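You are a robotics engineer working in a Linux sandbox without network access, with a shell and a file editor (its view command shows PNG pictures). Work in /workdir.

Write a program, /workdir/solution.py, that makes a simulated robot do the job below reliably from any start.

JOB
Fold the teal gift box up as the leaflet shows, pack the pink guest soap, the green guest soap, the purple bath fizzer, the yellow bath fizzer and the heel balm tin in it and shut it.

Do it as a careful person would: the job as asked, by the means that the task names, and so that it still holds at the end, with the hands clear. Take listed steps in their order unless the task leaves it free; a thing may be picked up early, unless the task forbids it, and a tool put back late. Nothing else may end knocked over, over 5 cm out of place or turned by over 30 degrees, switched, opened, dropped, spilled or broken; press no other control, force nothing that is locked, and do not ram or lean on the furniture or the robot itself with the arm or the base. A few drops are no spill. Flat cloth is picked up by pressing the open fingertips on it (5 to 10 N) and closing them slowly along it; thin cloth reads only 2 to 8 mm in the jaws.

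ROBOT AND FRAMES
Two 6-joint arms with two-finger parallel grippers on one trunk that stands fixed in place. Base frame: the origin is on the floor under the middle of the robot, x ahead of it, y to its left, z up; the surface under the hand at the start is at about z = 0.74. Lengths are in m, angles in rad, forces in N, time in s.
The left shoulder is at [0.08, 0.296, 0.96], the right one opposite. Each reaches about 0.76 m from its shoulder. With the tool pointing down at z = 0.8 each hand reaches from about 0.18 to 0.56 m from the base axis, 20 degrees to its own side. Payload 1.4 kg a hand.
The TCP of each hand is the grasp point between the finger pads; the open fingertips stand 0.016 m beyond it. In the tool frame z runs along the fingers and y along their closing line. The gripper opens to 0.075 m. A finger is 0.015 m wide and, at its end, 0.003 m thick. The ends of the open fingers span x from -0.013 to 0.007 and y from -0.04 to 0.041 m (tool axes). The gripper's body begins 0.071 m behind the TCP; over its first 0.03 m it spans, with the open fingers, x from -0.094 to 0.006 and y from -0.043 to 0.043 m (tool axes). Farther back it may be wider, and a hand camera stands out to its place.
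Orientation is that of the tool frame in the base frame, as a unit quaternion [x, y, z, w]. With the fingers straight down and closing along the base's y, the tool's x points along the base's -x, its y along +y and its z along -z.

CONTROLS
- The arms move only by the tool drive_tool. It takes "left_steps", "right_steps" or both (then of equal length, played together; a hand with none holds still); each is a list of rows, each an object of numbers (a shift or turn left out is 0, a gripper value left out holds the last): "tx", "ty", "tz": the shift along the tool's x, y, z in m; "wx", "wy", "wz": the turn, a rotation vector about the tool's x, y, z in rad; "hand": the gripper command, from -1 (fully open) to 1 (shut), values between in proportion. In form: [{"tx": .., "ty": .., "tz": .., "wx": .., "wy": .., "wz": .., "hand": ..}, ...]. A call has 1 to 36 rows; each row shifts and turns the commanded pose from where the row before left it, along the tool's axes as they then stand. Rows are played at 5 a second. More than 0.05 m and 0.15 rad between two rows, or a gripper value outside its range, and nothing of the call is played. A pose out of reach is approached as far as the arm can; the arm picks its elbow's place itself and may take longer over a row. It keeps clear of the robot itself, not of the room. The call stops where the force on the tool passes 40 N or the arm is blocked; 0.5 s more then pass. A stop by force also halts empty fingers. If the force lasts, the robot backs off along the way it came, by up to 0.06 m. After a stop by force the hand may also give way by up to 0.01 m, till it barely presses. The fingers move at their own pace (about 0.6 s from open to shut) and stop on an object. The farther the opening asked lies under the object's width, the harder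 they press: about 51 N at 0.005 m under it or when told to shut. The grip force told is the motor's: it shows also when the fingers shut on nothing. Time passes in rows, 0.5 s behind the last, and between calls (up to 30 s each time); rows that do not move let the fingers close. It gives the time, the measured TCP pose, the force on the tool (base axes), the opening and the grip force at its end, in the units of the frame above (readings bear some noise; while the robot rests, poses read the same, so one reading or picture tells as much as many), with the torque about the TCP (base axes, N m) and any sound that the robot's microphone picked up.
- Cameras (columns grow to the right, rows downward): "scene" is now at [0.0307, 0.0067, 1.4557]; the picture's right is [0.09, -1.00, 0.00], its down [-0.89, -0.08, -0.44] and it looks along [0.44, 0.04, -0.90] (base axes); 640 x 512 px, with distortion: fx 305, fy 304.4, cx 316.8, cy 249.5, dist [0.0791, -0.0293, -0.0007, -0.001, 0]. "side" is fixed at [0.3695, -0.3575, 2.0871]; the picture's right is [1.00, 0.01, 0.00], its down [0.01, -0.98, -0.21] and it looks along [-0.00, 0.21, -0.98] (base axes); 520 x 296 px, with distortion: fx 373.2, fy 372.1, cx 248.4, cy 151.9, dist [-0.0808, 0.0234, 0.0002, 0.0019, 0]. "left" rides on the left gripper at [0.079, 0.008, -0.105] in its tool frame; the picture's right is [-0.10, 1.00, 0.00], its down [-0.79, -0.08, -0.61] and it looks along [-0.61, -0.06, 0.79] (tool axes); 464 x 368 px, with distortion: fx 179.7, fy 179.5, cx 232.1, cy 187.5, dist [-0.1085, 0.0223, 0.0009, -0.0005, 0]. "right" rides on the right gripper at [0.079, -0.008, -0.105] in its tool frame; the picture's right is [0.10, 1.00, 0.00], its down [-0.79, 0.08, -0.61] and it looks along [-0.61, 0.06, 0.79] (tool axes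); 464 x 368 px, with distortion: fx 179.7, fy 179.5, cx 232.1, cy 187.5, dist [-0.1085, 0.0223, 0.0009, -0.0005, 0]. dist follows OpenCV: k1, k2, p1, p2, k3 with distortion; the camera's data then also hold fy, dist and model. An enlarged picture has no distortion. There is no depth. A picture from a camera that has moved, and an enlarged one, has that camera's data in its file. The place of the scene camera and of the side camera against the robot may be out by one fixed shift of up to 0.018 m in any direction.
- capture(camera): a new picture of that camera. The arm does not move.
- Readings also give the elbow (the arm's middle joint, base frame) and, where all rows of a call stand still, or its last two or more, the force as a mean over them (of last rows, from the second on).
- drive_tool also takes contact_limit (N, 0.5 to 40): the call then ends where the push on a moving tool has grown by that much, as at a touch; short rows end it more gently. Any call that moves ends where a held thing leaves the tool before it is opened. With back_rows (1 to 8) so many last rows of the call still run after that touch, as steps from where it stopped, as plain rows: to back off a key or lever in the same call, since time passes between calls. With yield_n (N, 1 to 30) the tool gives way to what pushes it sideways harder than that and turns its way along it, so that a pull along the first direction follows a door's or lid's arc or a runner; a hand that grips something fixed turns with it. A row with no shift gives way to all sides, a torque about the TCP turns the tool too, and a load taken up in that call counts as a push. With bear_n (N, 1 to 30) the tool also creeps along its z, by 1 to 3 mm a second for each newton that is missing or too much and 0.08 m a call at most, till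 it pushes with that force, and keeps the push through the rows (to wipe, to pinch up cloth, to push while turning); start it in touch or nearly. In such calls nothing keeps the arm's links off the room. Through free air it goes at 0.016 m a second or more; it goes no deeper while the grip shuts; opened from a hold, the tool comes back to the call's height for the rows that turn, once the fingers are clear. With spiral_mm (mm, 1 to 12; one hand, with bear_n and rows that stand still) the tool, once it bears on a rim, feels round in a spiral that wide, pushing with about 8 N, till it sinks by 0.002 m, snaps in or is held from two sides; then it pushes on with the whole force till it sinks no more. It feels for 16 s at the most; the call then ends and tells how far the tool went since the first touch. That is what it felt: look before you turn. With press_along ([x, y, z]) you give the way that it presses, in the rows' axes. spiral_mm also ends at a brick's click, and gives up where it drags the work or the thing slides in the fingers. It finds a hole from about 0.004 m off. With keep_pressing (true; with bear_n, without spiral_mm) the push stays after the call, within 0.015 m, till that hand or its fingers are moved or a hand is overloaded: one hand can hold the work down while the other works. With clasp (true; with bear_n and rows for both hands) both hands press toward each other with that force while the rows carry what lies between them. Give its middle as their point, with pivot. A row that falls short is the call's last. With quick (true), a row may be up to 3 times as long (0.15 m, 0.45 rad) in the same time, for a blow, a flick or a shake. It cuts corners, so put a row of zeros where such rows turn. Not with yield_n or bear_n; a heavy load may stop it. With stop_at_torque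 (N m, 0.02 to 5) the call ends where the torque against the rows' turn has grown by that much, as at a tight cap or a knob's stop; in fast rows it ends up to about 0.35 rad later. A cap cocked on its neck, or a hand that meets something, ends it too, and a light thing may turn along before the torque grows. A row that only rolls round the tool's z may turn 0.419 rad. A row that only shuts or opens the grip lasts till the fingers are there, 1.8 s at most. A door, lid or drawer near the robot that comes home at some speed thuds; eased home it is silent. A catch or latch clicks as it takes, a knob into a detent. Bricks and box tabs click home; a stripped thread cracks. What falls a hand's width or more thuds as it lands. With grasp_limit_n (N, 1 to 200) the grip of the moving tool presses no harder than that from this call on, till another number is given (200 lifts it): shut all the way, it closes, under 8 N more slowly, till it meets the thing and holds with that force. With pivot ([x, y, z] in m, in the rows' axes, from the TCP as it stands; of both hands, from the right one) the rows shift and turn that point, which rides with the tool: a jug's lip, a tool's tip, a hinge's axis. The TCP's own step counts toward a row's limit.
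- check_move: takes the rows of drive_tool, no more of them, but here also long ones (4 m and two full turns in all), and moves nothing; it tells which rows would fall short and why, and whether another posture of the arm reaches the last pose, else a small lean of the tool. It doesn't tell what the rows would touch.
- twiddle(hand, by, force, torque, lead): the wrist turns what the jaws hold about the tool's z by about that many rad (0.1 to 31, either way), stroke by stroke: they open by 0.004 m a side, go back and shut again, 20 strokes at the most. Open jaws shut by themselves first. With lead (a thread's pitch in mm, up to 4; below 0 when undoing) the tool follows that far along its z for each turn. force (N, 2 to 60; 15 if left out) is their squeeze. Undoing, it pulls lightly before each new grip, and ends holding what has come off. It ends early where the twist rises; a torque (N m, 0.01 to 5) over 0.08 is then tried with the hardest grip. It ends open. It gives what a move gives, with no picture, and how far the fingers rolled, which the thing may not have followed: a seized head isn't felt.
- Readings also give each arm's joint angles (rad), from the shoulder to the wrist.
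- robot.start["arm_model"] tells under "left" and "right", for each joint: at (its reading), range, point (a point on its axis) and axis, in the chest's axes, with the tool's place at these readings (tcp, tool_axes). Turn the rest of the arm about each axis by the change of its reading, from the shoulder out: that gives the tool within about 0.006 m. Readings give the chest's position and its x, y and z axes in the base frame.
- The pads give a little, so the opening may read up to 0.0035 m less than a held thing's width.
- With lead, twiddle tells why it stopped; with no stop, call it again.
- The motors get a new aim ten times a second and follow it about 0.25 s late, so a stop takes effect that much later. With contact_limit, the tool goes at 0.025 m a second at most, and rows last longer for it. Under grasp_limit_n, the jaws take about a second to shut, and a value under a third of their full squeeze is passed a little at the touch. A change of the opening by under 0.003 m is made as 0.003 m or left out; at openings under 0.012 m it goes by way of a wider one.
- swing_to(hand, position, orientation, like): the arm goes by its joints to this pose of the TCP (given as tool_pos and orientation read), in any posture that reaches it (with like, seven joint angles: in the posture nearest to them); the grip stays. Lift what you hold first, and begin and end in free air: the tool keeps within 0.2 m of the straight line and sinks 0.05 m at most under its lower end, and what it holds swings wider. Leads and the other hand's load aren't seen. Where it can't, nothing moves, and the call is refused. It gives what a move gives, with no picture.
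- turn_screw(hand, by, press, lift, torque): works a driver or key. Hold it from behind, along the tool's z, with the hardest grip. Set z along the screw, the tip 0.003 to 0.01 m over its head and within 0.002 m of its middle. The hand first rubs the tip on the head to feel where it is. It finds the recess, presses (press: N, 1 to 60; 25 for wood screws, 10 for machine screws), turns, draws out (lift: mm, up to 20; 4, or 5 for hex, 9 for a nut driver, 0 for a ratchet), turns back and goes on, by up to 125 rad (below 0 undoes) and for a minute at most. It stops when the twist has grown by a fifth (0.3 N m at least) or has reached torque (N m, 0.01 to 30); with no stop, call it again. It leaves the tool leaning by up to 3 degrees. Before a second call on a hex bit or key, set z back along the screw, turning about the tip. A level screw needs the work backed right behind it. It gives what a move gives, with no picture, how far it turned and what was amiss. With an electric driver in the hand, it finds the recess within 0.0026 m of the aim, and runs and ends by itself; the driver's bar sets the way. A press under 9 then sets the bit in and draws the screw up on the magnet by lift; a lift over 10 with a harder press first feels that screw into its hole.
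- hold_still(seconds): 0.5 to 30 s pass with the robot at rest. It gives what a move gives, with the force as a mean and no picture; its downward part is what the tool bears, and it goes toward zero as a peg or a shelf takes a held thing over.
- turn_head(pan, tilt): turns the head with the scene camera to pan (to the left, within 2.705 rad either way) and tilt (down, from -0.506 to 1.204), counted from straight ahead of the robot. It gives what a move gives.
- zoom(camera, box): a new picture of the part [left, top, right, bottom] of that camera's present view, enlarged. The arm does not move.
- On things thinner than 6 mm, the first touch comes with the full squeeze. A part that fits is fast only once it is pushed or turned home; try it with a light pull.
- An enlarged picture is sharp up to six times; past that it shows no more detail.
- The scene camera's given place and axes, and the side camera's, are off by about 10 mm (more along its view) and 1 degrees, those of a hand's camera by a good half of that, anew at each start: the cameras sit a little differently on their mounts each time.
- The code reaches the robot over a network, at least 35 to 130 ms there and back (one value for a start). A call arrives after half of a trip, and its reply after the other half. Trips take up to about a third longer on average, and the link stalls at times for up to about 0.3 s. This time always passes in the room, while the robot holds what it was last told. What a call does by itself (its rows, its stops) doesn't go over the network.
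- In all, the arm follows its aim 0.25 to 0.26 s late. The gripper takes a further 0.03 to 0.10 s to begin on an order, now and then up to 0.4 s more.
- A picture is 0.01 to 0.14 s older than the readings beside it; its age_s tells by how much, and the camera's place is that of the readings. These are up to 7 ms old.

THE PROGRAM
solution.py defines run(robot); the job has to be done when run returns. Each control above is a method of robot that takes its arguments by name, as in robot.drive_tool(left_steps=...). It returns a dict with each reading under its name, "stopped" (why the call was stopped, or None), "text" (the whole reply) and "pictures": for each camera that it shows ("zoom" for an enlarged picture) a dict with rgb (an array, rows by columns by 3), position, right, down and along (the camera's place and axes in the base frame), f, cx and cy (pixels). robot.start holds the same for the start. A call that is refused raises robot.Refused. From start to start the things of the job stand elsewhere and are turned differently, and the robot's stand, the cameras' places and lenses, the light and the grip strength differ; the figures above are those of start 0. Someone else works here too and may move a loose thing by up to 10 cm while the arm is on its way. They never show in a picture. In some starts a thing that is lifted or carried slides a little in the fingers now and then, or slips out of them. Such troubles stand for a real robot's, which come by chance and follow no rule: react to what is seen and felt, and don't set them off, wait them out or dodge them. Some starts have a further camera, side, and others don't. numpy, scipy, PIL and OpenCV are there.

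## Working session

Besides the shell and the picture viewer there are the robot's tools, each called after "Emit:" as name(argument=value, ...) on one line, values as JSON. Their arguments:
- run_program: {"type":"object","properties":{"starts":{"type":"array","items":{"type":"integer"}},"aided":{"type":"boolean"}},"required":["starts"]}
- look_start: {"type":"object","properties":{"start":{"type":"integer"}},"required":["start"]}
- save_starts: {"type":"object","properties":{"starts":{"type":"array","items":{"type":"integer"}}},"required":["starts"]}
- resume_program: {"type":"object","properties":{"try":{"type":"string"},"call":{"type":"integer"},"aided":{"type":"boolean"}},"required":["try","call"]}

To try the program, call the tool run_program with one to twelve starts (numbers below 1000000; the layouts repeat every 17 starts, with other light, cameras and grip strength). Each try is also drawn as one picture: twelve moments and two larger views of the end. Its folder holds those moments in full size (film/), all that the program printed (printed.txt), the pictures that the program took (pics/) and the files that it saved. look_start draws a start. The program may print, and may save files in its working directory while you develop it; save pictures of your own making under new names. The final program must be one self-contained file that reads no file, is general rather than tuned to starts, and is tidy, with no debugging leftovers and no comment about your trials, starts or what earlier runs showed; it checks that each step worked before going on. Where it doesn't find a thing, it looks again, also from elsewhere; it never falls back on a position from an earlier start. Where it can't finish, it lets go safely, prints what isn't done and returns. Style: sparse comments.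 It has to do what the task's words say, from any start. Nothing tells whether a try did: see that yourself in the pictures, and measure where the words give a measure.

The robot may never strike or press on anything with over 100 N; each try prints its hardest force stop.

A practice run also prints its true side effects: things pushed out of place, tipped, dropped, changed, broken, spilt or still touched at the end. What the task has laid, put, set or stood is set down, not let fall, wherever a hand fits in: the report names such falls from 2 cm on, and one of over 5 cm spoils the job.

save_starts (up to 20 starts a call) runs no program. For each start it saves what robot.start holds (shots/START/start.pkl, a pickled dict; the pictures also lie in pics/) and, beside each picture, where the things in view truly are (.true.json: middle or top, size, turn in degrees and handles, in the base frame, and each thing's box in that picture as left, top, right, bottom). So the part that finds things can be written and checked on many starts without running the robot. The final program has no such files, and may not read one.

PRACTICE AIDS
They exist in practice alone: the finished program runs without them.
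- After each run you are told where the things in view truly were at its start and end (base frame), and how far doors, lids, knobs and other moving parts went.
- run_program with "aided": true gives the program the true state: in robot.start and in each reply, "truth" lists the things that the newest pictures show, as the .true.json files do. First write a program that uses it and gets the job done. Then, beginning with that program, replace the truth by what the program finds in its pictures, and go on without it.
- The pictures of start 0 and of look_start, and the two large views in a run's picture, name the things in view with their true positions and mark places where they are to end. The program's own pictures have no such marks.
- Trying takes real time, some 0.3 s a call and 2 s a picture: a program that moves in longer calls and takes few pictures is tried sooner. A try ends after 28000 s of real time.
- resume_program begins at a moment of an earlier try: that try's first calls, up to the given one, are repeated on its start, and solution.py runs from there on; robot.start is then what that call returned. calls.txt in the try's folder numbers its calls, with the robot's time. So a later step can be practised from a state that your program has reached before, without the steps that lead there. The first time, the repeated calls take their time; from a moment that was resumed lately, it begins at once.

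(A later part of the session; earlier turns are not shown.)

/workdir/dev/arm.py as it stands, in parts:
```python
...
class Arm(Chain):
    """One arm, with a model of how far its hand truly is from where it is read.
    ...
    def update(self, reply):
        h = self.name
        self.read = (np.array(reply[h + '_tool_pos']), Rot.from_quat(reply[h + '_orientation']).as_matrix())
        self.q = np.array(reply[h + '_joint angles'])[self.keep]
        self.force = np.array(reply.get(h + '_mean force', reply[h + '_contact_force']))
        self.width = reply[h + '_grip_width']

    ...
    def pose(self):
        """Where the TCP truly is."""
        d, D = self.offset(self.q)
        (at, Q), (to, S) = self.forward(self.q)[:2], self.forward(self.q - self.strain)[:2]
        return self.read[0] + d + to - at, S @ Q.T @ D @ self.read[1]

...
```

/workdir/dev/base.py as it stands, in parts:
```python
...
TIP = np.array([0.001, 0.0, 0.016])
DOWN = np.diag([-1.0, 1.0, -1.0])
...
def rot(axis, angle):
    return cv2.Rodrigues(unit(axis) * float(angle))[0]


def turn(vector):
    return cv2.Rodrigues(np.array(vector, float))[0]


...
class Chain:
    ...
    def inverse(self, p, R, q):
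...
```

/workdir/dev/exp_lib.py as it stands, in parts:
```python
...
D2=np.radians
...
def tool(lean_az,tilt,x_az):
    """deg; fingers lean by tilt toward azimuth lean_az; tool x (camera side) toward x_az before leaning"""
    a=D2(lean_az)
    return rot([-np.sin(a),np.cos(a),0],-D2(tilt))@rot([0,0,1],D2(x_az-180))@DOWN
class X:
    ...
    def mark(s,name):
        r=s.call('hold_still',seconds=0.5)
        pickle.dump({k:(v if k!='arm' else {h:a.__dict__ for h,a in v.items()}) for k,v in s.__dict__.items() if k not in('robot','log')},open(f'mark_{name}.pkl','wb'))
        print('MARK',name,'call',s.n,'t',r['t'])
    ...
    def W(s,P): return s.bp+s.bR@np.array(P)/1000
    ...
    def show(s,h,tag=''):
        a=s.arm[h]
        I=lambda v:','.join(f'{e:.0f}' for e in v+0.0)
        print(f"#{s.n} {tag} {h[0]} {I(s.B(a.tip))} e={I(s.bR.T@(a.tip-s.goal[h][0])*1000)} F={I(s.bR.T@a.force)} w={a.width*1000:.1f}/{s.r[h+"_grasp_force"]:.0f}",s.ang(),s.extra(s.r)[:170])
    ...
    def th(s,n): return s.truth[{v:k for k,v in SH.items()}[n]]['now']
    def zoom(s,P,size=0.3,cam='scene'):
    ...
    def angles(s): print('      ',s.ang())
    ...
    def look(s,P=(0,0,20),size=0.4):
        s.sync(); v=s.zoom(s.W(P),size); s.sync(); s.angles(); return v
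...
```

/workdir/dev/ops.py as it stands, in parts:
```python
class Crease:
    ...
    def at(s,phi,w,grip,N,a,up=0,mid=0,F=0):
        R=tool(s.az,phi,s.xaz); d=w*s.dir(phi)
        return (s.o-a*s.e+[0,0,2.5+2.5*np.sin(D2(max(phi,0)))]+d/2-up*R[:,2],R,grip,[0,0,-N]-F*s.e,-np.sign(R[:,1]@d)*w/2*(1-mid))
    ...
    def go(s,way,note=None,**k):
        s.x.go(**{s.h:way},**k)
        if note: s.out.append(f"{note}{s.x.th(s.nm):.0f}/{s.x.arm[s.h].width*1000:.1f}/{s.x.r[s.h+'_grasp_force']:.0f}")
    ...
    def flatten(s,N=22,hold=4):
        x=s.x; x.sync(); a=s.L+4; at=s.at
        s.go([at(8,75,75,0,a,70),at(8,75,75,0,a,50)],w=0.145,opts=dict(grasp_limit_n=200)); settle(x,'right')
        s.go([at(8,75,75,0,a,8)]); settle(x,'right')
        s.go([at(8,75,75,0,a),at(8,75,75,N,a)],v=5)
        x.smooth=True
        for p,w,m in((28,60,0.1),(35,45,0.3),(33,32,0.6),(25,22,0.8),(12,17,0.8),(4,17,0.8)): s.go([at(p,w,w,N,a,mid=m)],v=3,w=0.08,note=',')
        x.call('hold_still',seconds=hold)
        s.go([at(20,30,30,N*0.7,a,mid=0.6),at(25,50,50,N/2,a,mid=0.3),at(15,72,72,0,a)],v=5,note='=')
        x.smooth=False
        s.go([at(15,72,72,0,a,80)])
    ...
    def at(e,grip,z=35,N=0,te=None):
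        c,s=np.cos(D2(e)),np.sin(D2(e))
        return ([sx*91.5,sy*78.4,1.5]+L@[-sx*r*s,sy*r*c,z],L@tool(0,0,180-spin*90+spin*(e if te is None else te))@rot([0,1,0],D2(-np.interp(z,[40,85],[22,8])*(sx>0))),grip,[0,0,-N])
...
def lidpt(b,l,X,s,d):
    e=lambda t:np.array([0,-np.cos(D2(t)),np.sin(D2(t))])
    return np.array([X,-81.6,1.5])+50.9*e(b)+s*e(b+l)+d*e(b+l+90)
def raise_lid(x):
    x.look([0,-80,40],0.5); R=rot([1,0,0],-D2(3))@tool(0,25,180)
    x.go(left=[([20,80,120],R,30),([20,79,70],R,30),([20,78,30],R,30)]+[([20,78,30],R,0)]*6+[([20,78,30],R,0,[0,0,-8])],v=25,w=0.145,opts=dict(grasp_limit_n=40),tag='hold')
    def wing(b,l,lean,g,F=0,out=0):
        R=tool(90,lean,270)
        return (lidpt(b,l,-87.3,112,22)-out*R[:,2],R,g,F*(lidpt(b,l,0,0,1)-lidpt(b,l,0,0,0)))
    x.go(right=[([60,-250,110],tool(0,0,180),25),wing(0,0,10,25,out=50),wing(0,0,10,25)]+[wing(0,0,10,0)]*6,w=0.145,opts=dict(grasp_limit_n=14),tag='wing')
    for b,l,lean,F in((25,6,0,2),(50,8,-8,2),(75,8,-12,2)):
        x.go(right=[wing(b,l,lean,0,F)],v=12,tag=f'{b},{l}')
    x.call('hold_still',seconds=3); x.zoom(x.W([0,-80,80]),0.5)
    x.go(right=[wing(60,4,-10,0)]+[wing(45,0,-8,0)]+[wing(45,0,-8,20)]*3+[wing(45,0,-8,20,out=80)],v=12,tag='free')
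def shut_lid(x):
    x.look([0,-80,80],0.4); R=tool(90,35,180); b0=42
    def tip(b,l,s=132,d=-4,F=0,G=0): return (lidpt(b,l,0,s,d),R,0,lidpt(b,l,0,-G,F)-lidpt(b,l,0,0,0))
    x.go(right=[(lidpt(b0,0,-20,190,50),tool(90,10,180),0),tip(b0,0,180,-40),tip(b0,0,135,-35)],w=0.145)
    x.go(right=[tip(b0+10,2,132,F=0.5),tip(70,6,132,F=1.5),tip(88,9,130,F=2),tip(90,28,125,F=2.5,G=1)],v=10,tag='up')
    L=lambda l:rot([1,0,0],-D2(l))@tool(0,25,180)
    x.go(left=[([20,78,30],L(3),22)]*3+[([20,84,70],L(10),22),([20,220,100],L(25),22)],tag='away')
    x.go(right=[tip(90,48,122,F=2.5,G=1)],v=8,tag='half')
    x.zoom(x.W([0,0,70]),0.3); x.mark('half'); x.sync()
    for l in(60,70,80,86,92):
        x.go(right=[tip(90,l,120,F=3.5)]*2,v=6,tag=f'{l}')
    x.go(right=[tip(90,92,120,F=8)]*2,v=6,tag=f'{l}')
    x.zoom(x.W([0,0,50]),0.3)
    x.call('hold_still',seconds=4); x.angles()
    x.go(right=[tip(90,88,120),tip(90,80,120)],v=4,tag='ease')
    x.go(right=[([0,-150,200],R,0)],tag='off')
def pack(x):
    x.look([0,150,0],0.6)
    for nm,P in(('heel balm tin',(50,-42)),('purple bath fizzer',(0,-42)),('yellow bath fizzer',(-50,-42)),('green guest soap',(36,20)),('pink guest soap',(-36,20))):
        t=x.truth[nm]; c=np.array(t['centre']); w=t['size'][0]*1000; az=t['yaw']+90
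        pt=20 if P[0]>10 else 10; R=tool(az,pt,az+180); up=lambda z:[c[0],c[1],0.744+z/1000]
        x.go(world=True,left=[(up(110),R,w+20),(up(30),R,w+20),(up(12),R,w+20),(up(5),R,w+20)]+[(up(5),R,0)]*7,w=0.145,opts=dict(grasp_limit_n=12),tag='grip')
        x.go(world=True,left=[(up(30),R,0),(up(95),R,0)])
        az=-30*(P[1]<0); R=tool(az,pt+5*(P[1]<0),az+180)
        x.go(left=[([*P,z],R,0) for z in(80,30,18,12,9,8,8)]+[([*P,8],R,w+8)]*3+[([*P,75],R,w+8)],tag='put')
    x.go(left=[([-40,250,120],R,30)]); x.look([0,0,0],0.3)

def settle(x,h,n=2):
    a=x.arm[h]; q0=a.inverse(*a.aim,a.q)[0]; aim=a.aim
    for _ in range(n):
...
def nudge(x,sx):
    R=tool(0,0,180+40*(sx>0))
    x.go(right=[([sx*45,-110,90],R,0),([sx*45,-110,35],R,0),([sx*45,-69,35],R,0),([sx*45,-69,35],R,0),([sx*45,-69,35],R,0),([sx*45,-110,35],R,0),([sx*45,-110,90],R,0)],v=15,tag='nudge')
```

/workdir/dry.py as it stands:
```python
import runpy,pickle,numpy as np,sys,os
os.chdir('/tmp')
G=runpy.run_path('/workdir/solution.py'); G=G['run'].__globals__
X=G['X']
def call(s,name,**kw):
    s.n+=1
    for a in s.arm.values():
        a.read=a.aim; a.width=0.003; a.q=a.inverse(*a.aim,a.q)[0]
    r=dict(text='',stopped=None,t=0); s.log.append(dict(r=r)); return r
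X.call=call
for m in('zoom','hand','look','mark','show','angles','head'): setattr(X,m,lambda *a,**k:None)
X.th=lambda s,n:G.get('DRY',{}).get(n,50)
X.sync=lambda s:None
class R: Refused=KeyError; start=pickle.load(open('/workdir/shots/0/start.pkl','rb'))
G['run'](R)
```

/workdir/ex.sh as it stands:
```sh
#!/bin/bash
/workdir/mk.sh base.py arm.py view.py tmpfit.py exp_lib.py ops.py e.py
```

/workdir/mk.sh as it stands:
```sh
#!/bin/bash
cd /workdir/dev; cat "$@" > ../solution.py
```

Emit:
resume_program(try="077_start0", call=261, aided=true)

```text
start 0: the program ran to its end; ended at 749 s after 48 calls; force stops 0; side effects: none; picture: runs/078_start0/film.png
truly, at the start (base frame, m): teal gift box middle [0.372, -0.137, 0.741], turned 171.0 degrees; pink guest soap middle [0.31, 0.22, 0.753], turned -87.0 degrees; teal gift box inside top [0.372, -0.139, 0.743], turned 171.0 degrees; green guest soap middle [0.392, 0.138, 0.753], turned -87.0 degrees; purple bath fizzer middle [0.31, 0.138, 0.753], turned -90.0 degrees; yellow bath fizzer middle [0.392, 0.22, 0.753], turned -90.0 degrees; heel balm tin middle [0.472, 0.18, 0.753], turned -90.0 degrees; teal gift box front wall middle [0.389, -0.031, 0.741], turned to -0.0 degrees (shut 90.0, open 0.0); teal gift box right side middle [0.256, -0.118, 0.741], turned to 0.0 degrees (shut 90.0, open 0.0); teal gift box right front ear middle [0.273, -0.012, 0.741], turned to -0.0 degrees (shut 90.0, open 0.0); teal gift box wall top middle [0.393, -0.003, 0.741], turned to -0.0 degrees (shut 90.0, open 0.0); teal gift box inner wall middle [0.398, 0.026, 0.741], turned to -0.0 degrees (shut 90.0, open 0.0); teal gift box back wall middle [0.355, -0.243, 0.741], turned to -0.0 degrees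 (shut 90.0, open 0.0); teal gift box right back ear middle [0.239, -0.224, 0.741], turned to 0.0 degrees (shut 90.0, open 0.0); teal gift box left side middle [0.488, -0.156, 0.741], turned to 0.0 degrees (shut 90.0, open 0.0); teal gift box left front ear middle [0.504, -0.049, 0.741], turned to -0.0 degrees (shut 90.0, open 0.0)
truly, at the end (base frame, m): teal gift box middle [0.379, -0.073, 0.741], turned -179.0 degrees; pink guest soap middle [0.345, -0.055, 0.752], turned -89.0 degrees; teal gift box inside top [0.379, -0.075, 0.743], turned -179.0 degrees; green guest soap middle [0.417, -0.055, 0.752], turned -89.0 degrees; purple bath fizzer middle [0.382, -0.117, 0.752], turned -119.0 degrees; yellow bath fizzer middle [0.33, -0.111, 0.752], turned -120.0 degrees; heel balm tin middle [0.434, -0.107, 0.752], turned -117.0 degrees; soap tray middle [0.39, 0.18, 0.745], turned -90.0 degrees; teal gift box wall top middle [0.378, 0.005, 0.792], turned to 90.8 degrees (shut 90.0, open 0.0); teal gift box front wall middle [0.378, 0.009, 0.767], turned to 89.4 degrees (shut 90.0, open 0.0); teal gift box lid flap middle [0.385, -0.352, 0.839], turned to 43.4 degrees (shut 90.0, open 0.0); teal gift box lid middle [0.383, -0.272, 0.791], turned to -2.1 degrees (shut 90.0, open 0.0); teal gift box inner wall middle [0.378, 0.002, 0.767], turned to 88.4 degrees (shut 90.0, open 0.0); teal gift box right lid wing middle [0.296, -0.27, 0.811], turned to 89.4 degrees (shut 90.0, open 0.0); teal gift box left lid wing middle [0.469, -0.266, 0.811], turned to 94.6 degrees (shut 90.0, open 0.0); teal gift box right front ear middle [0.315, 0.004, 0.767], turned to 89.6 degrees (shut 90.0, open 0.0)
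truly, parts that move: teal gift box front wall turns from 90 (shut) to 0 (open) degrees: -0 at the start, -0 to 90.5 on the way, 89.4 at the end; teal gift box right side turns from 90 (shut) to 0 (open) degrees: 0 at the start, 0 to 89.6 on the way, 89.6 at the end; teal gift box right front ear turns from 90 (shut) to 0 (open) degrees: -0 at the start, -0 to 90 on the way, 89.6 at the end; teal gift box wall top turns from 90 (shut) to 0 (open) degrees: -0 at the start, -0 to 93.9 on the way, 90.8 at the end; teal gift box inner wall turns from 90 (shut) to 0 (open) degrees: -0 at the start, -0 to 88.6 on the way, 88.4 at the end; teal gift box back wall turns from 90 (shut) to 0 (open) degrees: -0 at the start, -1.6 to 0.2 on the way, -1.6 at the end; teal gift box right back ear turns from 90 (shut) to 0 (open) degrees: 0 at the start, 0 to 88.6 on the way, 86.3 at the end; teal gift box left side turns from 90 (shut) to 0 (open) degrees: 0 at the start, 0 to 90.1 on the way, 90.1 at the end
       [378 -84 1 t0] 
  settle [ 9.  9. -8. -8. 41.  7.] [-3.5  4.8  0.4]
  settle [ 9. -4. -8. -5. 36.  2.] [-4.9  4.1 -2.9]
  -> [-3.   3.3 -1.3]
  settle [ 10.  19.   7. -33. -16.  -1.] [-2.4 -5.6  8. ]
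  settle [ 9. -4. -7. -3. 25.  2.] [-4.3  2.4 -2.5]
  -> [-3.3  3.6 -1.7]
,42/59.3/0 ,42/43.7/0 ,42/30.6/0 ,42/20.9/0 ,42/16.6/0 ,42/16.8/0 =32/71.5/0
       [378 -70 1 t0] flap=42
#280 nudge r -51,-106,93 e=-6,4,3 F=2,1,-1 w=0.0/39 [378 -70 1 t0] earBN=86 
#281 nudge r 40,-106,91 e=-5,4,1 F=-1,-1,-1 w=0.0/40 [378 -70 1 t0] earBF=86 
MARK flat call 282 t 685.7
       [378 -70 1 t0] 
#284 hold l 20,77,34 e=0,-1,4 F=1,-1,9 w=9.2/35 [379 -72 1 t1] back=-2 top=92 
#285 wing r -90,-238,24 e=-3,7,0 F=0,0,0 w=2.5/17 [378 -72 0 t1] wingN=90 
#286 25,6 r -90,-209,98 e=-2,3,-2 F=5,-1,-4 w=2.8/15 [378 -72 1 t4] inner=87 top=94 
#287 50,8 r -90,-151,146 e=-2,4,-1 F=-1,-1,-4 w=2.8/15 [378 -72 1 t4]  
#288 75,8 r -90,-89,163 e=-2,-2,-1 F=-1,-4,-5 w=2.5/15 [378 -72 0 t5] lid=-2 
#291 free r -92,-171,212 e=-4,-1,0 F=-1,-0,-2 w=20.0/0 [379 -73 1 t3] inner=88 top=92 
MARK raised call 292 t 714.7
       [379 -73 1 t3] 
#295 up r -4,-24,172 e=-4,2,7 F=-3,-1,1 w=0.0/11 [379 -73 1 t2]  
#296 away l 20,220,98 e=0,-0,-2 F=3,-2,-0 w=22.1/0 [379 -73 1 t0]  
#297 half r -4,6,142 e=-4,-1,5 F=-2,-1,-1 w=0.0/11 [379 -73 1 t0]  
MARK half call 299 t 730.7
#300 60 r -5,22,121 e=-5,1,5 F=-1,-1,0 w=0.0/10 [379 -73 1 t0]  
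#301 70 r -6,29,101 e=-6,-1,4 F=1,-1,1 w=0.0/11 [379 -73 1 t0]  
#302 80 r -8,33,78 e=-8,-3,1 F=-3,-2,-0 w=0.0/11 [379 -73 1 t0]  
#303 86 r -7,34,64 e=-7,-4,-0 F=-4,-1,1 w=0.0/10 [379 -73 1 t0]  
#304 92 r -7,34,53 e=-7,-4,1 F=0,-0,0 w=0.0/10 [379 -73 1 t0]  
#305 92 r -15,23,36 e=-15,-16,-16 F=0,0,1 w=0.0/10 [379 -73 1 t0]  
       [379 -73 1 t0] 
#308 ease r -4,38,83 e=-4,2,5 F=-1,-1,-0 w=0.0/10 [379 -73 1 t0]  
#309 off r -4,-151,201 e=-4,-1,1 F=-5,1,-2 w=0.0/10 [379 -73 1 t0]
```

```bash
cd /workdir
cat > fr.py <<'E'
import pickle,sys,glob
exec(open('/workdir/dev/base.py').read()+open('/workdir/dev/arm.py').read())
np.set_printoptions(suppress=True,precision=0,linewidth=200)
st=pickle.load(open('/workdir/shots/0/start.pkl','rb'))
def series(run,h):
    L=pickle.load(open(glob.glob(f'/workdir/runs/{run}*/log.pkl')[0],'rb')); a=Arm(h,st); out=[]
    for prev,e in zip(L,L[1:]):
        if e['name']!='drive_tool' or h+'_steps' not in e['kw']: continue
        p,R=e['aim'][h]; a.update(e['r']); q=a.q; Q=[]
        for row in e['kw'][h+'_steps'][::-1]:
            q=a.inverse(p,R,q)[0]; Q.append(q)
            R=R@turn([-row[k] for k in('wx','wy','wz')]); p=p-R@[row[k] for k in('tx','ty','tz')]
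        out.append((e['n'],np.array(Q[::-1]),a.inverse(*a.read,a.q)[0],(e['pose'][h][0]+e['pose'][h][1]@TIP)[2]-.74,np.linalg.norm(a.force),e['r'][h+'_grasp_force'],a.q))
    return out
if __name__=='__main__':
  for run,h in(('074','right'),('077','left')):
    S=series(run,h); H=np.zeros((0,6))
    for n,Q,q,z,F,g,qq in S:
        H=np.r_[H,Q]
        if z<0.06 or F>6: continue
        band=np.array([9,11,11,25,25,5])/1000; y=H[0].copy()
        for u in H: y=np.clip(y,u-band,u+band)
        print(h[0],n,'e',(Q[-1]-q)*1000,' play',(Q[-1]-y)*1000,' last',(Q[-1]-H[-2])*1000)
E
python fr.py
```

```text
r 151 e [ -0.   0. -20.  13.  -2.  -6.]  play [  6. -11. -11.  25.  -5.  -5.]  last [ -1.  -8. -30.  38.   0.  -1.]
r 152 e [ -3.   9. -17.  11.   0.   1.]  play [ -9.  11. -11.   8.  16.   5.]  last [-35.  -0.  -3.  -4.   5. 108.]
r 168 e [  4.   2. -22.  20.   7.   0.]  play [  4. -11. -11.  25.  24.  -0.]  last [ -3. -44. -13.  57.  -0.  -3.]
r 188 e [  3.  -3. -12.   9.  -5.   1.]  play [  1. -11. -11.  25. -25.   5.]  last [  5. -38. -40.  78.  -1.   5.]
r 209 e [ 13. -14. -12.  -1.  29.   5.]  play [  5. -11. -11.  25. -25.   5.]  last [  7. -41. -25.  67.   0.   7.]
r 210 e [ 16. -11.  -6.  -5.  24.  13.]  play [ -9.  11. -11.  25. -25.  -5.]  last [ -45.   21. -112.  106.  -32.  -45.]
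l 245 e [ -2. -11.  -8.  10.  -0.  -3.]  play [ -6. -11. -11.  25.  24.   2.]  last [ -1. -34. -39.  73.  -0.  -1.]
l 246 e [  1. -14.  12.  -6.   2.  -3.]  play [  7. -11. -11.  25.  24.  -5.]  last [ -1. -17. -56.  73.  -0.  -0.]
l 248 e [ -7.   2. -12.   4.  -2.  -7.]  play [ -8. -11. -11.  25. -25.   1.]  last [ -1. -45. -42.  86.  -0.  -1.]
l 251 e [ -6.   1. -17.  10.  -3.  -6.]  play [ -8. -11. -11.  25. -25.  -4.]  last [ -1. -39. -40.  78.  -0.  -1.]
l 252 e [-1. -0. -9.  8.  3. -1.]  play [  8. -11. -11.  25.  25.   4.]  last [ -0. -22. -48.  70.  -0.  -0.]
l 254 e [  0.  -8. -11.   4.   0.  -6.]  play [ -8. -11. -11.  25.  24.  -4.]  last [ -1. -41. -39.  80.  -0.  -1.]
l 255 e [-0. -7. -5.  7.  3.  1.]  play [  7. -11. -11.  25.  25.   3.]  last [ -1. -25. -44.  68.  -0.  -1.]
l 257 e [ 1. -5. -3.  0. -1. -3.]  play [ -8. -11. -11.  25. -25.  -4.]  last [ -1. -49. -44.  93.  -0.  -1.]
l 258 e [  3.   1. -16.   8.   4.   1.]  play [  7. -11. -11.  25.  25.   3.]  last [ -1. -28. -40.  68.  -0.  -1.]
l 259 e [ -7.  -4.   5.  -2. -10.  -9.]  play [ -9. -11.  11. -25. -25.  -5.]  last [-76. -58.  53.  -0. -12. -75.]
l 275 e [-5. -4. 11. -7. -9. -9.]  play [ -9. -11.  11. -25. -25.  -5.]  last [-103.  -48.   56.  -15.  -96.  -62.]
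```

```bash
cd /workdir
python - <<'E'
s=open('dev/ops.py').read()
s=s.replace("""        s.go([at(8,75,75,0,a,70),at(8,75,75,0,a,50)],w=0.145,opts=dict(grasp_limit_n=200)); settle(x,'right')
        s.go([at(8,75,75,0,a,8)]); settle(x,'right')""","""        s.go([at(0,75,75,0,25,70),at(0,75,75,0,25,12),at(8,75,75,0,a,8)],w=0.145,opts=dict(grasp_limit_n=200)); settle(x,'right')""")
s+='''
def resync(x,h):
    a=x.arm[h]; x.call('swing_to',hand=h,position=list(a.aim[0]),orientation=list(Rot.from_matrix(a.aim[1]).as_quat())); x.show(h,'resync')
'''
open('dev/ops.py','w').write(s)
E
cat > dev/e.py <<'E'
RESUME='077_start0/mark_packed.pkl'
DRY=dict(flap=101,wingF=76)
def main(x):
    resync(x,'left'); resync(x,'right')
    x.look([0,-200,20],0.4)
    c=Crease(x,'flap',(-25,-285.5),-90,45.5,180,most=55); c.flatten(); print(*c.out)
    x.look([0,-150,20],0.4)
    if x.th('flap')<96: return
    nudge(x,-1); nudge(x,1)
    x.mark('flat')
    raise_lid(x)
    x.mark('raised')
    shut_lid(x)
E
./ex.sh; python dry.py | grep '!!' | head
```

```text
(no output)
```

Emit:
resume_program(try="077_start0", call=261, aided=true)

```text
start 0: the program ran to its end; ended at 745 s after 46 calls; force stops 0; side effects: none; picture: runs/079_start0/film.png
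truly, at the start (base frame, m): teal gift box middle [0.372, -0.137, 0.741], turned 171.0 degrees; pink guest soap middle [0.31, 0.22, 0.753], turned -87.0 degrees; teal gift box inside top [0.372, -0.139, 0.743], turned 171.0 degrees; green guest soap middle [0.392, 0.138, 0.753], turned -87.0 degrees; purple bath fizzer middle [0.31, 0.138, 0.753], turned -90.0 degrees; yellow bath fizzer middle [0.392, 0.22, 0.753], turned -90.0 degrees; heel balm tin middle [0.472, 0.18, 0.753], turned -90.0 degrees; teal gift box front wall middle [0.389, -0.031, 0.741], turned to -0.0 degrees (shut 90.0, open 0.0); teal gift box right side middle [0.256, -0.118, 0.741], turned to 0.0 degrees (shut 90.0, open 0.0); teal gift box right front ear middle [0.273, -0.012, 0.741], turned to -0.0 degrees (shut 90.0, open 0.0); teal gift box wall top middle [0.393, -0.003, 0.741], turned to -0.0 degrees (shut 90.0, open 0.0); teal gift box inner wall middle [0.398, 0.026, 0.741], turned to -0.0 degrees (shut 90.0, open 0.0); teal gift box back wall middle [0.355, -0.243, 0.741], turned to -0.0 degrees (shut 90.0, open 0.0); teal gift box right back ear middle [0.239, -0.224, 0.741], turned to 0.0 degrees (shut 90.0, open 0.0); teal gift box left side middle [0.488, -0.156, 0.741], turned to 0.0 degrees (shut 90.0, open 0.0); teal gift box left front ear middle [0.504, -0.049, 0.741], turned to -0.0 degrees (shut 90.0, open 0.0)
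truly, at the end (base frame, m): teal gift box middle [0.378, -0.081, 0.741], turned -178.0 degrees; pink guest soap middle [0.344, -0.063, 0.752], turned -88.0 degrees; teal gift box inside top [0.378, -0.082, 0.743], turned -178.0 degrees; green guest soap middle [0.416, -0.063, 0.752], turned -88.0 degrees; purple bath fizzer middle [0.382, -0.125, 0.752], turned -118.0 degrees; yellow bath fizzer middle [0.332, -0.126, 0.752], turned -119.0 degrees; heel balm tin middle [0.438, -0.105, 0.752], turned -119.0 degrees; soap tray middle [0.39, 0.18, 0.745], turned -90.0 degrees; teal gift box lid flap middle [0.386, -0.331, 0.849], turned to 102.7 degrees (shut 90.0, open 0.0); teal gift box wall top middle [0.375, -0.002, 0.792], turned to 91.7 degrees (shut 90.0, open 0.0); teal gift box lid middle [0.384, -0.276, 0.799], turned to -0.7 degrees (shut 90.0, open 0.0); teal gift box front wall middle [0.375, 0.001, 0.767], turned to 89.5 degrees (shut 90.0, open 0.0); teal gift box left lid wing middle [0.469, -0.268, 0.818], turned to 94.6 degrees (shut 90.0, open 0.0); teal gift box right lid wing middle [0.297, -0.273, 0.818], turned to 89.8 degrees (shut 90.0, open 0.0); teal gift box inner wall middle [0.375, -0.006, 0.767], turned to 87.5 degrees (shut 90.0, open 0.0); teal gift box right front ear middle [0.313, -0.004, 0.767], turned to 89.6 degrees (shut 90.0, open 0.0)
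truly, parts that move: teal gift box front wall turns from 90 (shut) to 0 (open) degrees: -0 at the start, -0 to 90.5 on the way, 89.5 at the end; teal gift box right side turns from 90 (shut) to 0 (open) degrees: 0 at the start, 0 to 89.7 on the way, 89.6 at the end; teal gift box right front ear turns from 90 (shut) to 0 (open) degrees: -0 at the start, -0 to 90 on the way, 89.6 at the end; teal gift box wall top turns from 90 (shut) to 0 (open) degrees: -0 at the start, -0 to 93.9 on the way, 91.7 at the end; teal gift box inner wall turns from 90 (shut) to 0 (open) degrees: -0 at the start, -0 to 88.4 on the way, 87.5 at the end; teal gift box back wall turns from 90 (shut) to 0 (open) degrees: -0 at the start, -1.1 to 29.3 on the way, 27.1 at the end; teal gift box right back ear turns from 90 (shut) to 0 (open) degrees: 0 at the start, 0 to 88.3 on the way, 86.3 at the end; teal gift box left side turns from 90 (shut) to 0 (open) degrees: 0 at the start, 0 to 90.2 on the way, 90.2 at the end
#262 resync l -40,251,119 e=-0,1,-1 F=-0,0,-0 w=31.5/0 [378 -84 1 t0]  
#263 resync r -30,-329,148 e=0,-0,-2 F=2,-0,-0 w=75.0/0 [378 -84 1 t0]  
       [378 -84 1 t0] 
  settle [-1. -3. -6.  5.  8.  3.] [-1.8  1.7 -2. ]
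  settle [ 1. -4. -1.  3.  2. -0.] [-0.4  0.2 -1.3]
,103/58.2/0 ,124/44.4/0 ,147/30.8/0 ,163/21.4/0 ,172/18.2/0 ,172/18.6/1 =102/71.5/0
       [378 -85 1 t0] flap=102
#278 nudge r -46,-111,87 e=-1,-1,-3 F=-0,0,-1 w=0.0/39 [378 -85 1 t0] earBN=86 
#279 nudge r 44,-111,86 e=-1,-1,-4 F=-1,-0,-1 w=0.0/39 [377 -84 1 t0] earBF=86 
MARK flat call 280 t 681.5
       [377 -84 1 t0] 
#282 hold l 20,79,32 e=-0,1,2 F=-2,2,9 w=9.2/35 [377 -84 1 t1] top=92 
#283 wing r -88,-244,23 e=-0,0,-1 F=0,-0,-0 w=2.5/18 [377 -84 1 t1] wingN=90 
#284 25,6 r -88,-217,96 e=-1,-5,-3 F=0,-1,-3 w=2.8/15 [377 -84 1 t4] inner=87 lid=2 
#285 50,8 r -89,-161,146 e=-1,-6,-1 F=-1,-3,-3 w=2.8/16 [377 -84 1 t4] top=94 
#286 75,8 r -89,-103,166 e=-2,-16,2 F=-3,-7,-3 w=2.5/14 [376 -83 0 t4] lid=-2 the right forearm leant on something, up to 8 N
#289 free r -90,-168,207 e=-2,2,-4 F=0,-1,-2 w=20.0/0 [378 -83 1 t2]  the left forearm leant on something, up to 4 N
MARK raised call 290 t 711.0
       [378 -83 1 t2] 
#293 up r -2,-24,163 e=-2,2,-1 F=-5,-0,0 w=0.0/8 [378 -82 2 t1] back=29 
#294 away l 19,219,98 e=-1,-1,-2 F=3,-2,-2 w=22.1/0 [378 -81 2 t0] back=27 top=92 
#295 half r -2,4,133 e=-2,-2,-4 F=-0,-1,1 w=0.0/9 [378 -81 2 t0]  
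MARK half call 297 t 727.1
#298 60 r -2,19,111 e=-2,-1,-5 F=3,1,-1 w=0.0/9 [378 -81 2 t0]  
#299 70 r -3,27,91 e=-3,-3,-6 F=-1,-0,1 w=0.0/9 [378 -81 2 t0]  
#300 80 r -5,30,69 e=-5,-6,-8 F=1,-1,-0 w=0.0/8 [378 -81 2 t0]  
#301 86 r -5,30,56 e=-5,-8,-9 F=-1,-0,0 w=0.0/9 [378 -81 2 t0]  
#302 92 r -5,30,43 e=-5,-8,-9 F=0,-0,0 w=0.0/9 [378 -81 2 t0]  
#303 92 r -12,19,28 e=-12,-19,-24 F=-0,-1,1 w=0.0/8 [378 -81 2 t0]  
       [378 -81 2 t0] 
#306 ease r -2,35,73 e=-2,-1,-4 F=-0,1,-0 w=0.0/9 [378 -81 2 t0]  
#307 off r -1,-151,200 e=-1,-1,-0 F=-1,1,-1 w=0.0/9 [378 -81 2 t0]
```

```bash
cd /workdir
sed -i 's/R=tool(90,35,180); b0=42/R=tool(90,35,180); b0=28/; s/x.go(right=\[tip(b0+10,2,132,F=0.5),tip(70/x.go(right=[tip(b0+10,2,132,-12,F=0.5),tip(54,4,132,F=1),tip(70/' dev/ops.py
cat > dev/e.py <<'E'
RESUME='079_start0/mark_raised.pkl'
DRY=dict(flap=101,wingF=76)
def main(x):
    shut_lid(x)
E
./ex.sh; python dry.py | grep '!!' | head
```

```text
(no output)
```

Emit:
resume_program(try="079_start0", call=290, aided=true)

```text
start 0: the program ran to its end; ended at 746 s after 17 calls; force stops 0; side effects: none; picture: runs/080_start0/film.png
truly, at the start (base frame, m): teal gift box middle [0.372, -0.137, 0.741], turned 171.0 degrees; pink guest soap middle [0.31, 0.22, 0.753], turned -87.0 degrees; teal gift box inside top [0.372, -0.139, 0.743], turned 171.0 degrees; green guest soap middle [0.392, 0.138, 0.753], turned -87.0 degrees; purple bath fizzer middle [0.31, 0.138, 0.753], turned -90.0 degrees; yellow bath fizzer middle [0.392, 0.22, 0.753], turned -90.0 degrees; heel balm tin middle [0.472, 0.18, 0.753], turned -90.0 degrees; teal gift box front wall middle [0.389, -0.031, 0.741], turned to -0.0 degrees (shut 90.0, open 0.0); teal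 gift box right side middle [0.256, -0.118, 0.741], turned to 0.0 degrees (shut 90.0, open 0.0); teal gift box right front ear middle [0.273, -0.012, 0.741], turned to -0.0 degrees (shut 90.0, open 0.0); teal gift box wall top middle [0.393, -0.003, 0.741], turned to -0.0 degrees (shut 90.0, open 0.0); teal gift box inner wall middle [0.398, 0.026, 0.741], turned to -0.0 degrees (shut 90.0, open 0.0); teal gift box back wall middle [0.355, -0.243, 0.741], turned to -0.0 degrees (shut 90.0, open 0.0); teal gift box right back ear middle [0.239, -0.224, 0.741], turned to 0.0 degrees (shut 90.0, open 0.0); teal gift box left side middle [0.488, -0.156, 0.741], turned to 0.0 degrees (shut 90.0, open 0.0); teal gift box left front ear middle [0.504, -0.049, 0.741], turned to -0.0 degrees (shut 90.0, open 0.0)
truly, at the end (base frame, m): teal gift box middle [0.378, -0.072, 0.741], turned -179.0 degrees; pink guest soap middle [0.344, -0.054, 0.752], turned -89.0 degrees; teal gift box inside top [0.378, -0.074, 0.743], turned -179.0 degrees; green guest soap middle [0.416, -0.057, 0.752], turned -89.0 degrees; purple bath fizzer middle [0.381, -0.121, 0.752], turned -119.0 degrees; yellow bath fizzer middle [0.331, -0.121, 0.752], turned -120.0 degrees; heel balm tin middle [0.438, -0.103, 0.752], turned -120.0 degrees; soap tray middle [0.39, 0.18, 0.745], turned -90.0 degrees; teal gift box lid flap middle [0.378, -0.118, 0.916], turned to 102.1 degrees (shut 90.0, open 0.0); teal gift box lid middle [0.379, -0.161, 0.854], turned to 56.3 degrees (shut 90.0, open 0.0); teal gift box wall top middle [0.376, 0.006, 0.792], turned to 91.7 degrees (shut 90.0, open 0.0); teal gift box front wall middle [0.376, 0.01, 0.767], turned to 89.4 degrees (shut 90.0, open 0.0); teal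 gift box left lid wing middle [0.464, -0.14, 0.851], turned to 94.5 degrees (shut 90.0, open 0.0); teal gift box inner wall middle [0.376, 0.002, 0.767], turned to 87.5 degrees (shut 90.0, open 0.0); teal gift box right lid wing middle [0.292, -0.142, 0.851], turned to 89.8 degrees (shut 90.0, open 0.0); teal gift box right front ear middle [0.314, 0.005, 0.767], turned to 89.6 degrees (shut 90.0, open 0.0)
truly, parts that move: teal gift box front wall turns from 90 (shut) to 0 (open) degrees: -0 at the start, -0 to 90.5 on the way, 89.4 at the end; teal gift box right side turns from 90 (shut) to 0 (open) degrees: 0 at the start, 0 to 89.7 on the way, 89.7 at the end; teal gift box right front ear turns from 90 (shut) to 0 (open) degrees: -0 at the start, -0 to 89.6 on the way, 89.6 at the end; teal gift box wall top turns from 90 (shut) to 0 (open) degrees: -0 at the start, -0 to 93.9 on the way, 91.7 at the end; teal gift box inner wall turns from 90 (shut) to 0 (open) degrees: -0 at the start, -0 to 88.4 on the way, 87.5 at the end; teal gift box back wall turns from 90 (shut) to 0 (open) degrees: -0 at the start, -1.3 to 90.5 on the way, 90.5 at the end; teal gift box right back ear turns from 90 (shut) to 0 (open) degrees: 0 at the start, 0 to 88.3 on the way, 86.4 at the end; teal gift box left side turns from 90 (shut) to 0 (open) degrees: 0 at the start, 0 to 90.2 on the way, 90.2 at the end
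       [378 -83 1 t2] 
#293 up r -1,-27,164 e=-1,-1,-0 F=1,-2,0 w=0.0/9 [378 -83 1 t2] lid=26 
#294 away l 19,219,98 e=-1,-1,-2 F=2,-1,-1 w=22.1/0 [378 -74 1 t0] back=90 lid=23 top=92 
#295 half r -1,5,138 e=-1,-1,1 F=-3,-1,2 w=0.0/9 [378 -73 1 t0] earBF=90 lid=43 
MARK half call 297 t 728.1
#298 60 r -1,17,112 e=-1,-3,-4 F=0,-2,0 w=0.0/8 [378 -72 1 t0] lid=60 
#299 70 r -2,26,93 e=-2,-4,-4 F=-3,-2,1 w=0.0/9 [378 -72 1 t0] lid=71 
#300 80 r -2,31,72 e=-2,-5,-5 F=1,-0,1 w=0.0/9 [378 -72 1 t0] lid=82 
#301 86 r -2,32,59 e=-2,-6,-6 F=-0,0,2 w=0.0/9 [378 -72 1 t0] lid=89 
#302 92 r -2,32,52 e=-2,-6,-0 F=-1,-3,4 w=0.0/9 [378 -72 1 t0] lid=92 
#303 92 r -1,32,52 e=-1,-7,-0 F=3,-0,9 w=0.0/9 [378 -72 1 t0]  
       [378 -72 1 t0] 
#306 ease r -2,34,74 e=-2,-1,-3 F=-0,0,-0 w=0.0/8 [378 -72 1 t0] lid=84 
#307 off r -0,-151,199 e=-0,-1,-1 F=1,0,-0 w=0.0/8 [378 -72 1 t0] lid=56
```

```bash
cd /workdir
python - <<'E'
s=open('dev/ops.py').read()
a=s.index("def raise_lid"); b=s.index("def pack")
s=s[:a]+'''def raise_lid(x):
    x.look([0,-80,40],0.5); R=rot([1,0,0],D2(1))@tool(0,35,180); X=-30
    x.go(left=[([X,80,120],R,30),([X,79,70],R,30),([X,78,32],R,30)]+[([X,78,32],R,0)]*6+[([X,78,32],R,0,[0,0,-8])],v=25,w=0.145,opts=dict(grasp_limit_n=45),tag='hold')
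    a0=x.th('flap')
    def pin(b,l,a,g,r=27,F=0): return (flappt(b,l,a,-25,r),tool(90,90-b-l-a,180),g,F*(lidpt(b,l,0,0,1)-lidpt(b,l,0,0,0)))
    x.go(right=[pin(0,0,75,30,100),pin(0,0,a0,30,60),pin(0,0,a0,30)]+[pin(0,0,a0,0)]*6,w=0.145,opts=dict(grasp_limit_n=20),tag='flap')
    x.go(right=[pin(20,5,a0,0,F=1.5),pin(40,8,a0-5,0,F=1.5),pin(62,8,a0-15,0,F=1.5)],v=12,tag='lift')
    x.call('hold_still',seconds=3); x.zoom(x.W([0,-80,80]),0.5)
    x.go(right=[pin(45,3,a0-5,0),pin(27,0,a0,0)]+[pin(27,0,a0,30)]*3+[pin(27,0,a0,30,70)],v=12,tag='free')
def flappt(b,l,a,X,r,n=0):
    return lidpt(b,l,X,153+r*np.cos(D2(a))+n*np.sin(D2(a)),r*np.sin(D2(a))-n*np.cos(D2(a)))
def sweep(x):
    x.look([0,-80,80],0.4); R=tool(90,38,180); b0=22; X=-30
    def tip(b,l,s=132,d=-4,F=0,G=0): return (lidpt(b,l,0,s,d),R,0,lidpt(b,l,0,-G,F)-lidpt(b,l,0,0,0))
    x.go(right=[([-20,-310,150],tool(90,10,180),0),([-10,-320,70],tool(90,30,180),0),tip(b0,0,135,-35)],w=0.145,opts=dict(grasp_limit_n=200))
    x.go(right=[tip(b0+14,2,132,-12,F=0.5),tip(54,4,132,F=1),tip(70,6,132,F=1.5),tip(88,9,130,F=2),tip(90,30,120,F=2.3,G=1)],v=10,tag='up')
    L=lambda l:rot([1,0,0],-D2(l))@tool(0,35,180)
    x.go(left=[([X,78,32],L(0),22)]*3+[([X,84,68],L(12),22),([X,160,90],L(25),22)],tag='away')
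    x.go(right=[tip(90,55,105,F=2.3,G=0.7)],v=8,tag='half')
def tuck(x):
    x.look([0,20,70],0.33); a0=x.th('flap'); w=40
    def A(P,F=(0,0),lean=65):
        R=rot([1,0,0],-D2(lean))@DOWN
        return (np.array(P)+w/2*R[:,1],R,w,np.array([0,*F],float),-w/2)
    def F(l,a,n=2.5,r=30): return flappt(90,l,a,-20,r,n)
    def B(Y,z,lean,F=(0,0),off=-37):
        R=tool(90,lean,180)
        return (np.array([-15,Y,z])+37.5*R[:,1],R,75,np.array([0,*F],float),off)
    x.go(left=[A(F(55,a0,45),lean=55),A(F(55,a0,14),lean=55)],w=0.145); settle(x,'left')
    x.go(left=[A(F(57,a0+8),(-1,-1.5),55)]*2,v=5,tag='catch')
    x.go(right=[B(-75,90,30),B(-115,70,44),B(-105,36,44),B(-85,36,44),B(-85,36,44,(1,0))],v=15,tag='behind')
    x.mark('behind')
    x.go(left=[A(F(63,88),(-4,-1.5),60)]*2,right=[B(-85,36,40,(4,0))]*2,v=5,tag='88')
    x.go(left=[A([-20,66,78],(-8,-1))]*3,right=[B(-85,36,35,(8,0))]*3,v=5,tag='in')
    x.zoom(x.W([0,40,60]),0.3)
    x.go(left=[A([-20,66,54],(-8,-3))]*3,right=[B(-85,33,25,(8,-1))]*3,v=4,tag='down')
    x.go(left=[A([-20,70,55],(-3,-2))]*2,right=[B(-85,30,23,(3,-5),20)]*2,v=4,tag='hold')
    x.go(left=[A([-20,72,58]),A([-20,110,76])],right=[B(-85,30,23,(0,-6),37)]*2,v=6,tag='out')
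    x.go(right=[B(-85,26,20,(0,-13),37)]*4,v=4,tag='shut')
    x.zoom(x.W([0,0,50]),0.3)
    x.call('hold_still',seconds=4); x.angles()
    x.go(right=[B(-87,30,20),B(-110,90,20)],v=8,tag='off')
    for _ in range(2): x.call('hold_still',seconds=8); print(x.th('lid'),x.th('flap'),x.th('back'))
'''+s[b:]
s=s.replace("(50,-42)","(50,-30)").replace("(0,-42)","(0,-30)").replace("(-50,-42)","(-50,-30)").replace("(36,20)","(36,27)").replace("(-36,20)","(-36,27)")
open('dev/ops.py','w').write(s)
E
cat > dev/e.py <<'E'
RESUME='074_start0/mark_wings.pkl'
DRY=dict(flap=60,wingF=76)
def main(x):
    if x.robot.start['t']>0:
        x.n=203
        for h,a in x.arm.items(): a.update(x.robot.start); a.aim=a.read; x.goal[h]=(a.tip,a.pose[1])
    x.look([0,-200,20],0.5)
    x.go(right=[([0,-305,80],tool(0,0,180),50),([-30,-280,150],tool(0,0,180),50)])
    resync(x,'left'); resync(x,'right')
    nudge(x,1); x.go(right=[([-30,-280,150],tool(0,0,180),50)])
    pack(x)
    x.mark('packed')
    raise_lid(x)
    sweep(x)
    x.mark('half')
    tuck(x)
E
./ex.sh; python dry.py | grep '!!' | head
```

```text
  !! 219 miss left 0.0031 [ 50. -30.  80.] [0.91 1.35 0.24 1.14 1.76 0.43]
  !! 222 miss left 0.017 [ -0. -30.  80.] [0.95 1.23 0.47 1.2  1.7  0.5 ]
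```

```bash
cd /workdir; sed -i 's/    nudge(x,1); x.go/    carry(x,(0.385,-0.085),0); nudge(x,1); x.go/' dev/e.py; ./ex.sh; python dry.py | grep '!!' | head
```

```text
(no output)
```

Emit:
resume_program(try="074_start0", call=203, aided=true)

```text
start 0: the program ran to its end; ended at 667 s after 60 calls; force stops 0; side effects: gift box inner is still touched; gift box lid is still touched; picture: runs/081_start0/film.png
truly, at the start (base frame, m): teal gift box middle [0.372, -0.137, 0.741], turned 171.0 degrees; pink guest soap middle [0.31, 0.22, 0.753], turned -87.0 degrees; teal gift box inside top [0.372, -0.139, 0.743], turned 171.0 degrees; green guest soap middle [0.392, 0.138, 0.753], turned -87.0 degrees; purple bath fizzer middle [0.31, 0.138, 0.753], turned -90.0 degrees; yellow bath fizzer middle [0.392, 0.22, 0.753], turned -90.0 degrees; heel balm tin middle [0.472, 0.18, 0.753], turned -90.0 degrees; teal gift box front wall middle [0.389, -0.031, 0.741], turned to -0.0 degrees (shut 90.0, open 0.0); teal gift box right side middle [0.256, -0.118, 0.741], turned to 0.0 degrees (shut 90.0, open 0.0); teal gift box right front ear middle [0.273, -0.012, 0.741], turned to -0.0 degrees (shut 90.0, open 0.0); teal gift box wall top middle [0.393, -0.003, 0.741], turned to -0.0 degrees (shut 90.0, open 0.0); teal gift box inner wall middle [0.398, 0.026, 0.741], turned to -0.0 degrees (shut 90.0, open 0.0); teal gift box back wall middle [0.355, -0.243, 0.741], turned to -0.0 degrees (shut 90.0, open 0.0); teal gift box right back ear middle [0.239, -0.224, 0.741], turned to 0.0 degrees (shut 90.0, open 0.0); teal gift box left side middle [0.488, -0.156, 0.741], turned to 0.0 degrees (shut 90.0, open 0.0); teal gift box left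 front ear middle [0.504, -0.049, 0.741], turned to -0.0 degrees (shut 90.0, open 0.0)
truly, at the end (base frame, m): teal gift box middle [0.383, 0.062, 0.741], turned 179.0 degrees; pink guest soap middle [0.35, 0.083, 0.752], turned -91.0 degrees; teal gift box inside top [0.383, 0.06, 0.743], turned 179.0 degrees; green guest soap middle [0.424, 0.082, 0.752], turned -92.0 degrees; purple bath fizzer middle [0.384, 0.026, 0.752], turned -120.0 degrees; yellow bath fizzer middle [0.335, 0.026, 0.752], turned -120.0 degrees; heel balm tin middle [0.434, 0.023, 0.752], turned -121.0 degrees; teal gift box lid middle [0.38, -0.079, 0.852], turned to 20.3 degrees (shut 90.0, open 0.0); teal gift box wall top middle [0.384, 0.14, 0.793], turned to 90.1 degrees (shut 90.0, open 0.0); teal gift box right side middle [0.291, 0.064, 0.767], turned to 89.3 degrees (shut 90.0, open 0.0); teal gift box inner wall middle [0.384, 0.137, 0.767], turned to 89.1 degrees (shut 90.0, open 0.0); teal gift box right back ear middle [0.318, -0.017, 0.767], turned to 86.6 degrees (shut 90.0, open 0.0); teal gift box front wall middle [0.384, 0.144, 0.767], turned to 89.5 degrees (shut 90.0, open 0.0); teal gift box back wall middle [0.381, -0.036, 0.761], turned to 49.7 degrees (shut 90.0, open 0.0); teal gift box lid flap middle [0.38, -0.091, 0.94], turned to 60.1 degrees (shut 90.0, open 0.0); teal gift box right front ear middle [0.322, 0.142, 0.767], turned to 89.6 degrees (shut 90.0, open 0.0)
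truly, parts that move: teal gift box front wall turns from 90 (shut) to 0 (open) degrees: -0 at the start, -0.1 to 90.5 on the way, 89.5 at the end; teal gift box right side turns from 90 (shut) to 0 (open) degrees: 0 at the start, 0 to 144.6 on the way, 89.3 at the end; teal gift box right front ear turns from 90 (shut) to 0 (open) degrees: -0 at the start, -18.5 to 149.9 on the way, 89.6 at the end; teal gift box wall top turns from 90 (shut) to 0 (open) degrees: -0 at the start, -0.3 to 97.4 on the way, 90.1 at the end; teal gift box inner wall turns from 90 (shut) to 0 (open) degrees: -0 at the start, -0 to 107.9 on the way, 89.1 at the end; teal gift box back wall turns from 90 (shut) to 0 (open) degrees: -0 at the start, -0.5 to 90.5 on the way, 49.7 at the end; teal gift box right back ear turns from 90 (shut) to 0 (open) degrees: 0 at the start, -18.8 to 149.1 on the way, 86.6 at the end; teal gift box left side turns from 90 (shut) to 0 (open) degrees: 0 at the start, 0 to 146.6 on the way, 89.2 at the end
 -80,224,9 e=-0,1,0 F=0,-0,0 w=39.1/13 [390 -85 0 t0]  
#219 put l -2,-28,67 e=-2,2,-8 F=-0,1,-1 w=48.1/0 [390 -85 0 t0]  
#220 grip l 0,305,10 e=-2,0,1 F=0,-0,1 w=39.1/12 [390 -85 0 t0]  
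#222 put l -51,-28,71 e=-1,2,-4 F=2,-4,-2 w=48.1/0 [390 -85 0 t0]  
#223 grip l 1,223,12 e=-1,-0,3 F=-0,-0,1 w=35.7/14 [390 -85 0 t0]  
#225 put l 35,28,71 e=-1,1,-4 F=-5,6,-0 w=43.7/0 [390 -85 0 t0]  
#226 grip l -80,306,10 e=-0,1,1 F=-1,0,0 w=35.7/15 [390 -85 0 t0]  
#228 put l -37,30,72 e=-1,3,-3 F=-3,4,-1 w=43.7/0 [390 -85 0 t0]  
       [390 -85 0 t0] 
MARK packed call 231 t 579.5
       [390 -85 0 t0] 
#233 hold l -31,77,35 e=-1,-1,3 F=-0,-0,10 w=8.7/44 [390 -86 0 t0]  
#234 flap r -24,-299,25 e=1,-0,0 F=0,-1,0 w=2.5/22 [390 -86 0 t0]  
#235 lift r -26,-147,215 e=-1,-1,0 F=-4,-3,-3 w=2.5/22 [390 -87 0 t0] lid=12 flap=43 
#238 free r -26,-267,161 e=-1,-0,-3 F=0,1,-1 w=30.6/0 [390 -87 0 t0] lid=-0 flap=59 
       [390 -87 0 t0] 
#241 up r 2,-35,152 e=2,-10,-6 F=4,-1,0 w=0.0/35 [390 -87 0 t0] lid=26 the left forearm leant on something, up to 10 N
#242 away l -30,161,88 e=-0,1,-2 F=2,-3,-2 w=21.9/0 [389 -80 0 t0] back=90 flap=61 
#243 half r 3,-1,129 e=3,-3,13 F=-0,-4,8 w=0.0/34 [391 -70 0 t0] lid=41 
MARK half call 244 t 619.1
       [391 -70 0 t0] 
  settle [-0. 13. -3. -2. -0. -2.] [-0.1 -0.2  4.1]
  settle [-1. -3. -4.  2.  0. -4.] [-1.6  0.  -1.8]
  -> [-1.   0.3 -1.9]
#249 catch l -21,85,103 e=-1,1,-1 F=0,1,0 w=39.8/0 [391 -70 0 t0]  
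#250 behind r -13,-58,66 e=2,-0,4 F=-1,-1,0 w=75.0/0 [386 -29 -1 t0] back=85 earBF=89 lid=28 earBN=89 
MARK behind call 251 t 630.5
#252 88 l -21,78,80 e=-1,-4,1 F=-1,1,1 w=39.8/0 [384 -13 -2 t0]  
#252 88 r -16,-46,68 e=-1,11,7 F=-0,-1,-1 w=75.0/0 [384 -13 -2 t0]  
#253 in l -20,62,67 e=-0,-12,7 F=0,0,1 w=39.8/0 [384 3 -2 t0]  
#253 in r -15,-27,75 e=-0,27,18 F=0,-1,-0 w=75.0/0 [384 3 -2 t0]  
#255 down l -19,57,62 e=1,-17,27 F=-2,1,11 w=39.8/0 [384 3 -2 t0] back=90 lid=38 
#255 down r -14,-16,69 e=1,35,20 F=-1,-1,1 w=75.0/0 [384 3 -2 t0]  
#256 hold l -18,60,63 e=2,-19,26 F=-2,-3,9 w=39.8/0 [384 4 -2 t0] lid=27 
#256 hold r -11,-42,49 e=4,8,5 F=0,-1,3 w=75.0/0 [384 4 -2 t0]  
#257 out l -19,115,61 e=1,-3,3 F=-0,-2,-0 w=39.6/0 [383 61 -1 t0] back=46 lid=20 earBN=86 
#257 out r -21,-64,33 e=-6,-14,-12 F=0,-0,0 w=75.0/0 [383 61 -1 t0]  
#258 shut r -30,-80,12 e=-15,-30,-26 F=1,0,4 w=75.0/0 [383 61 -1 t0]  
       [383 61 -1 t0] 
#261 off r -16,-75,100 e=-1,-0,-3 F=-0,0,0 w=75.0/0 [383 62 -1 t0] back=50 
20.3 60.1 49.9
20.3 60.1 49.7
```

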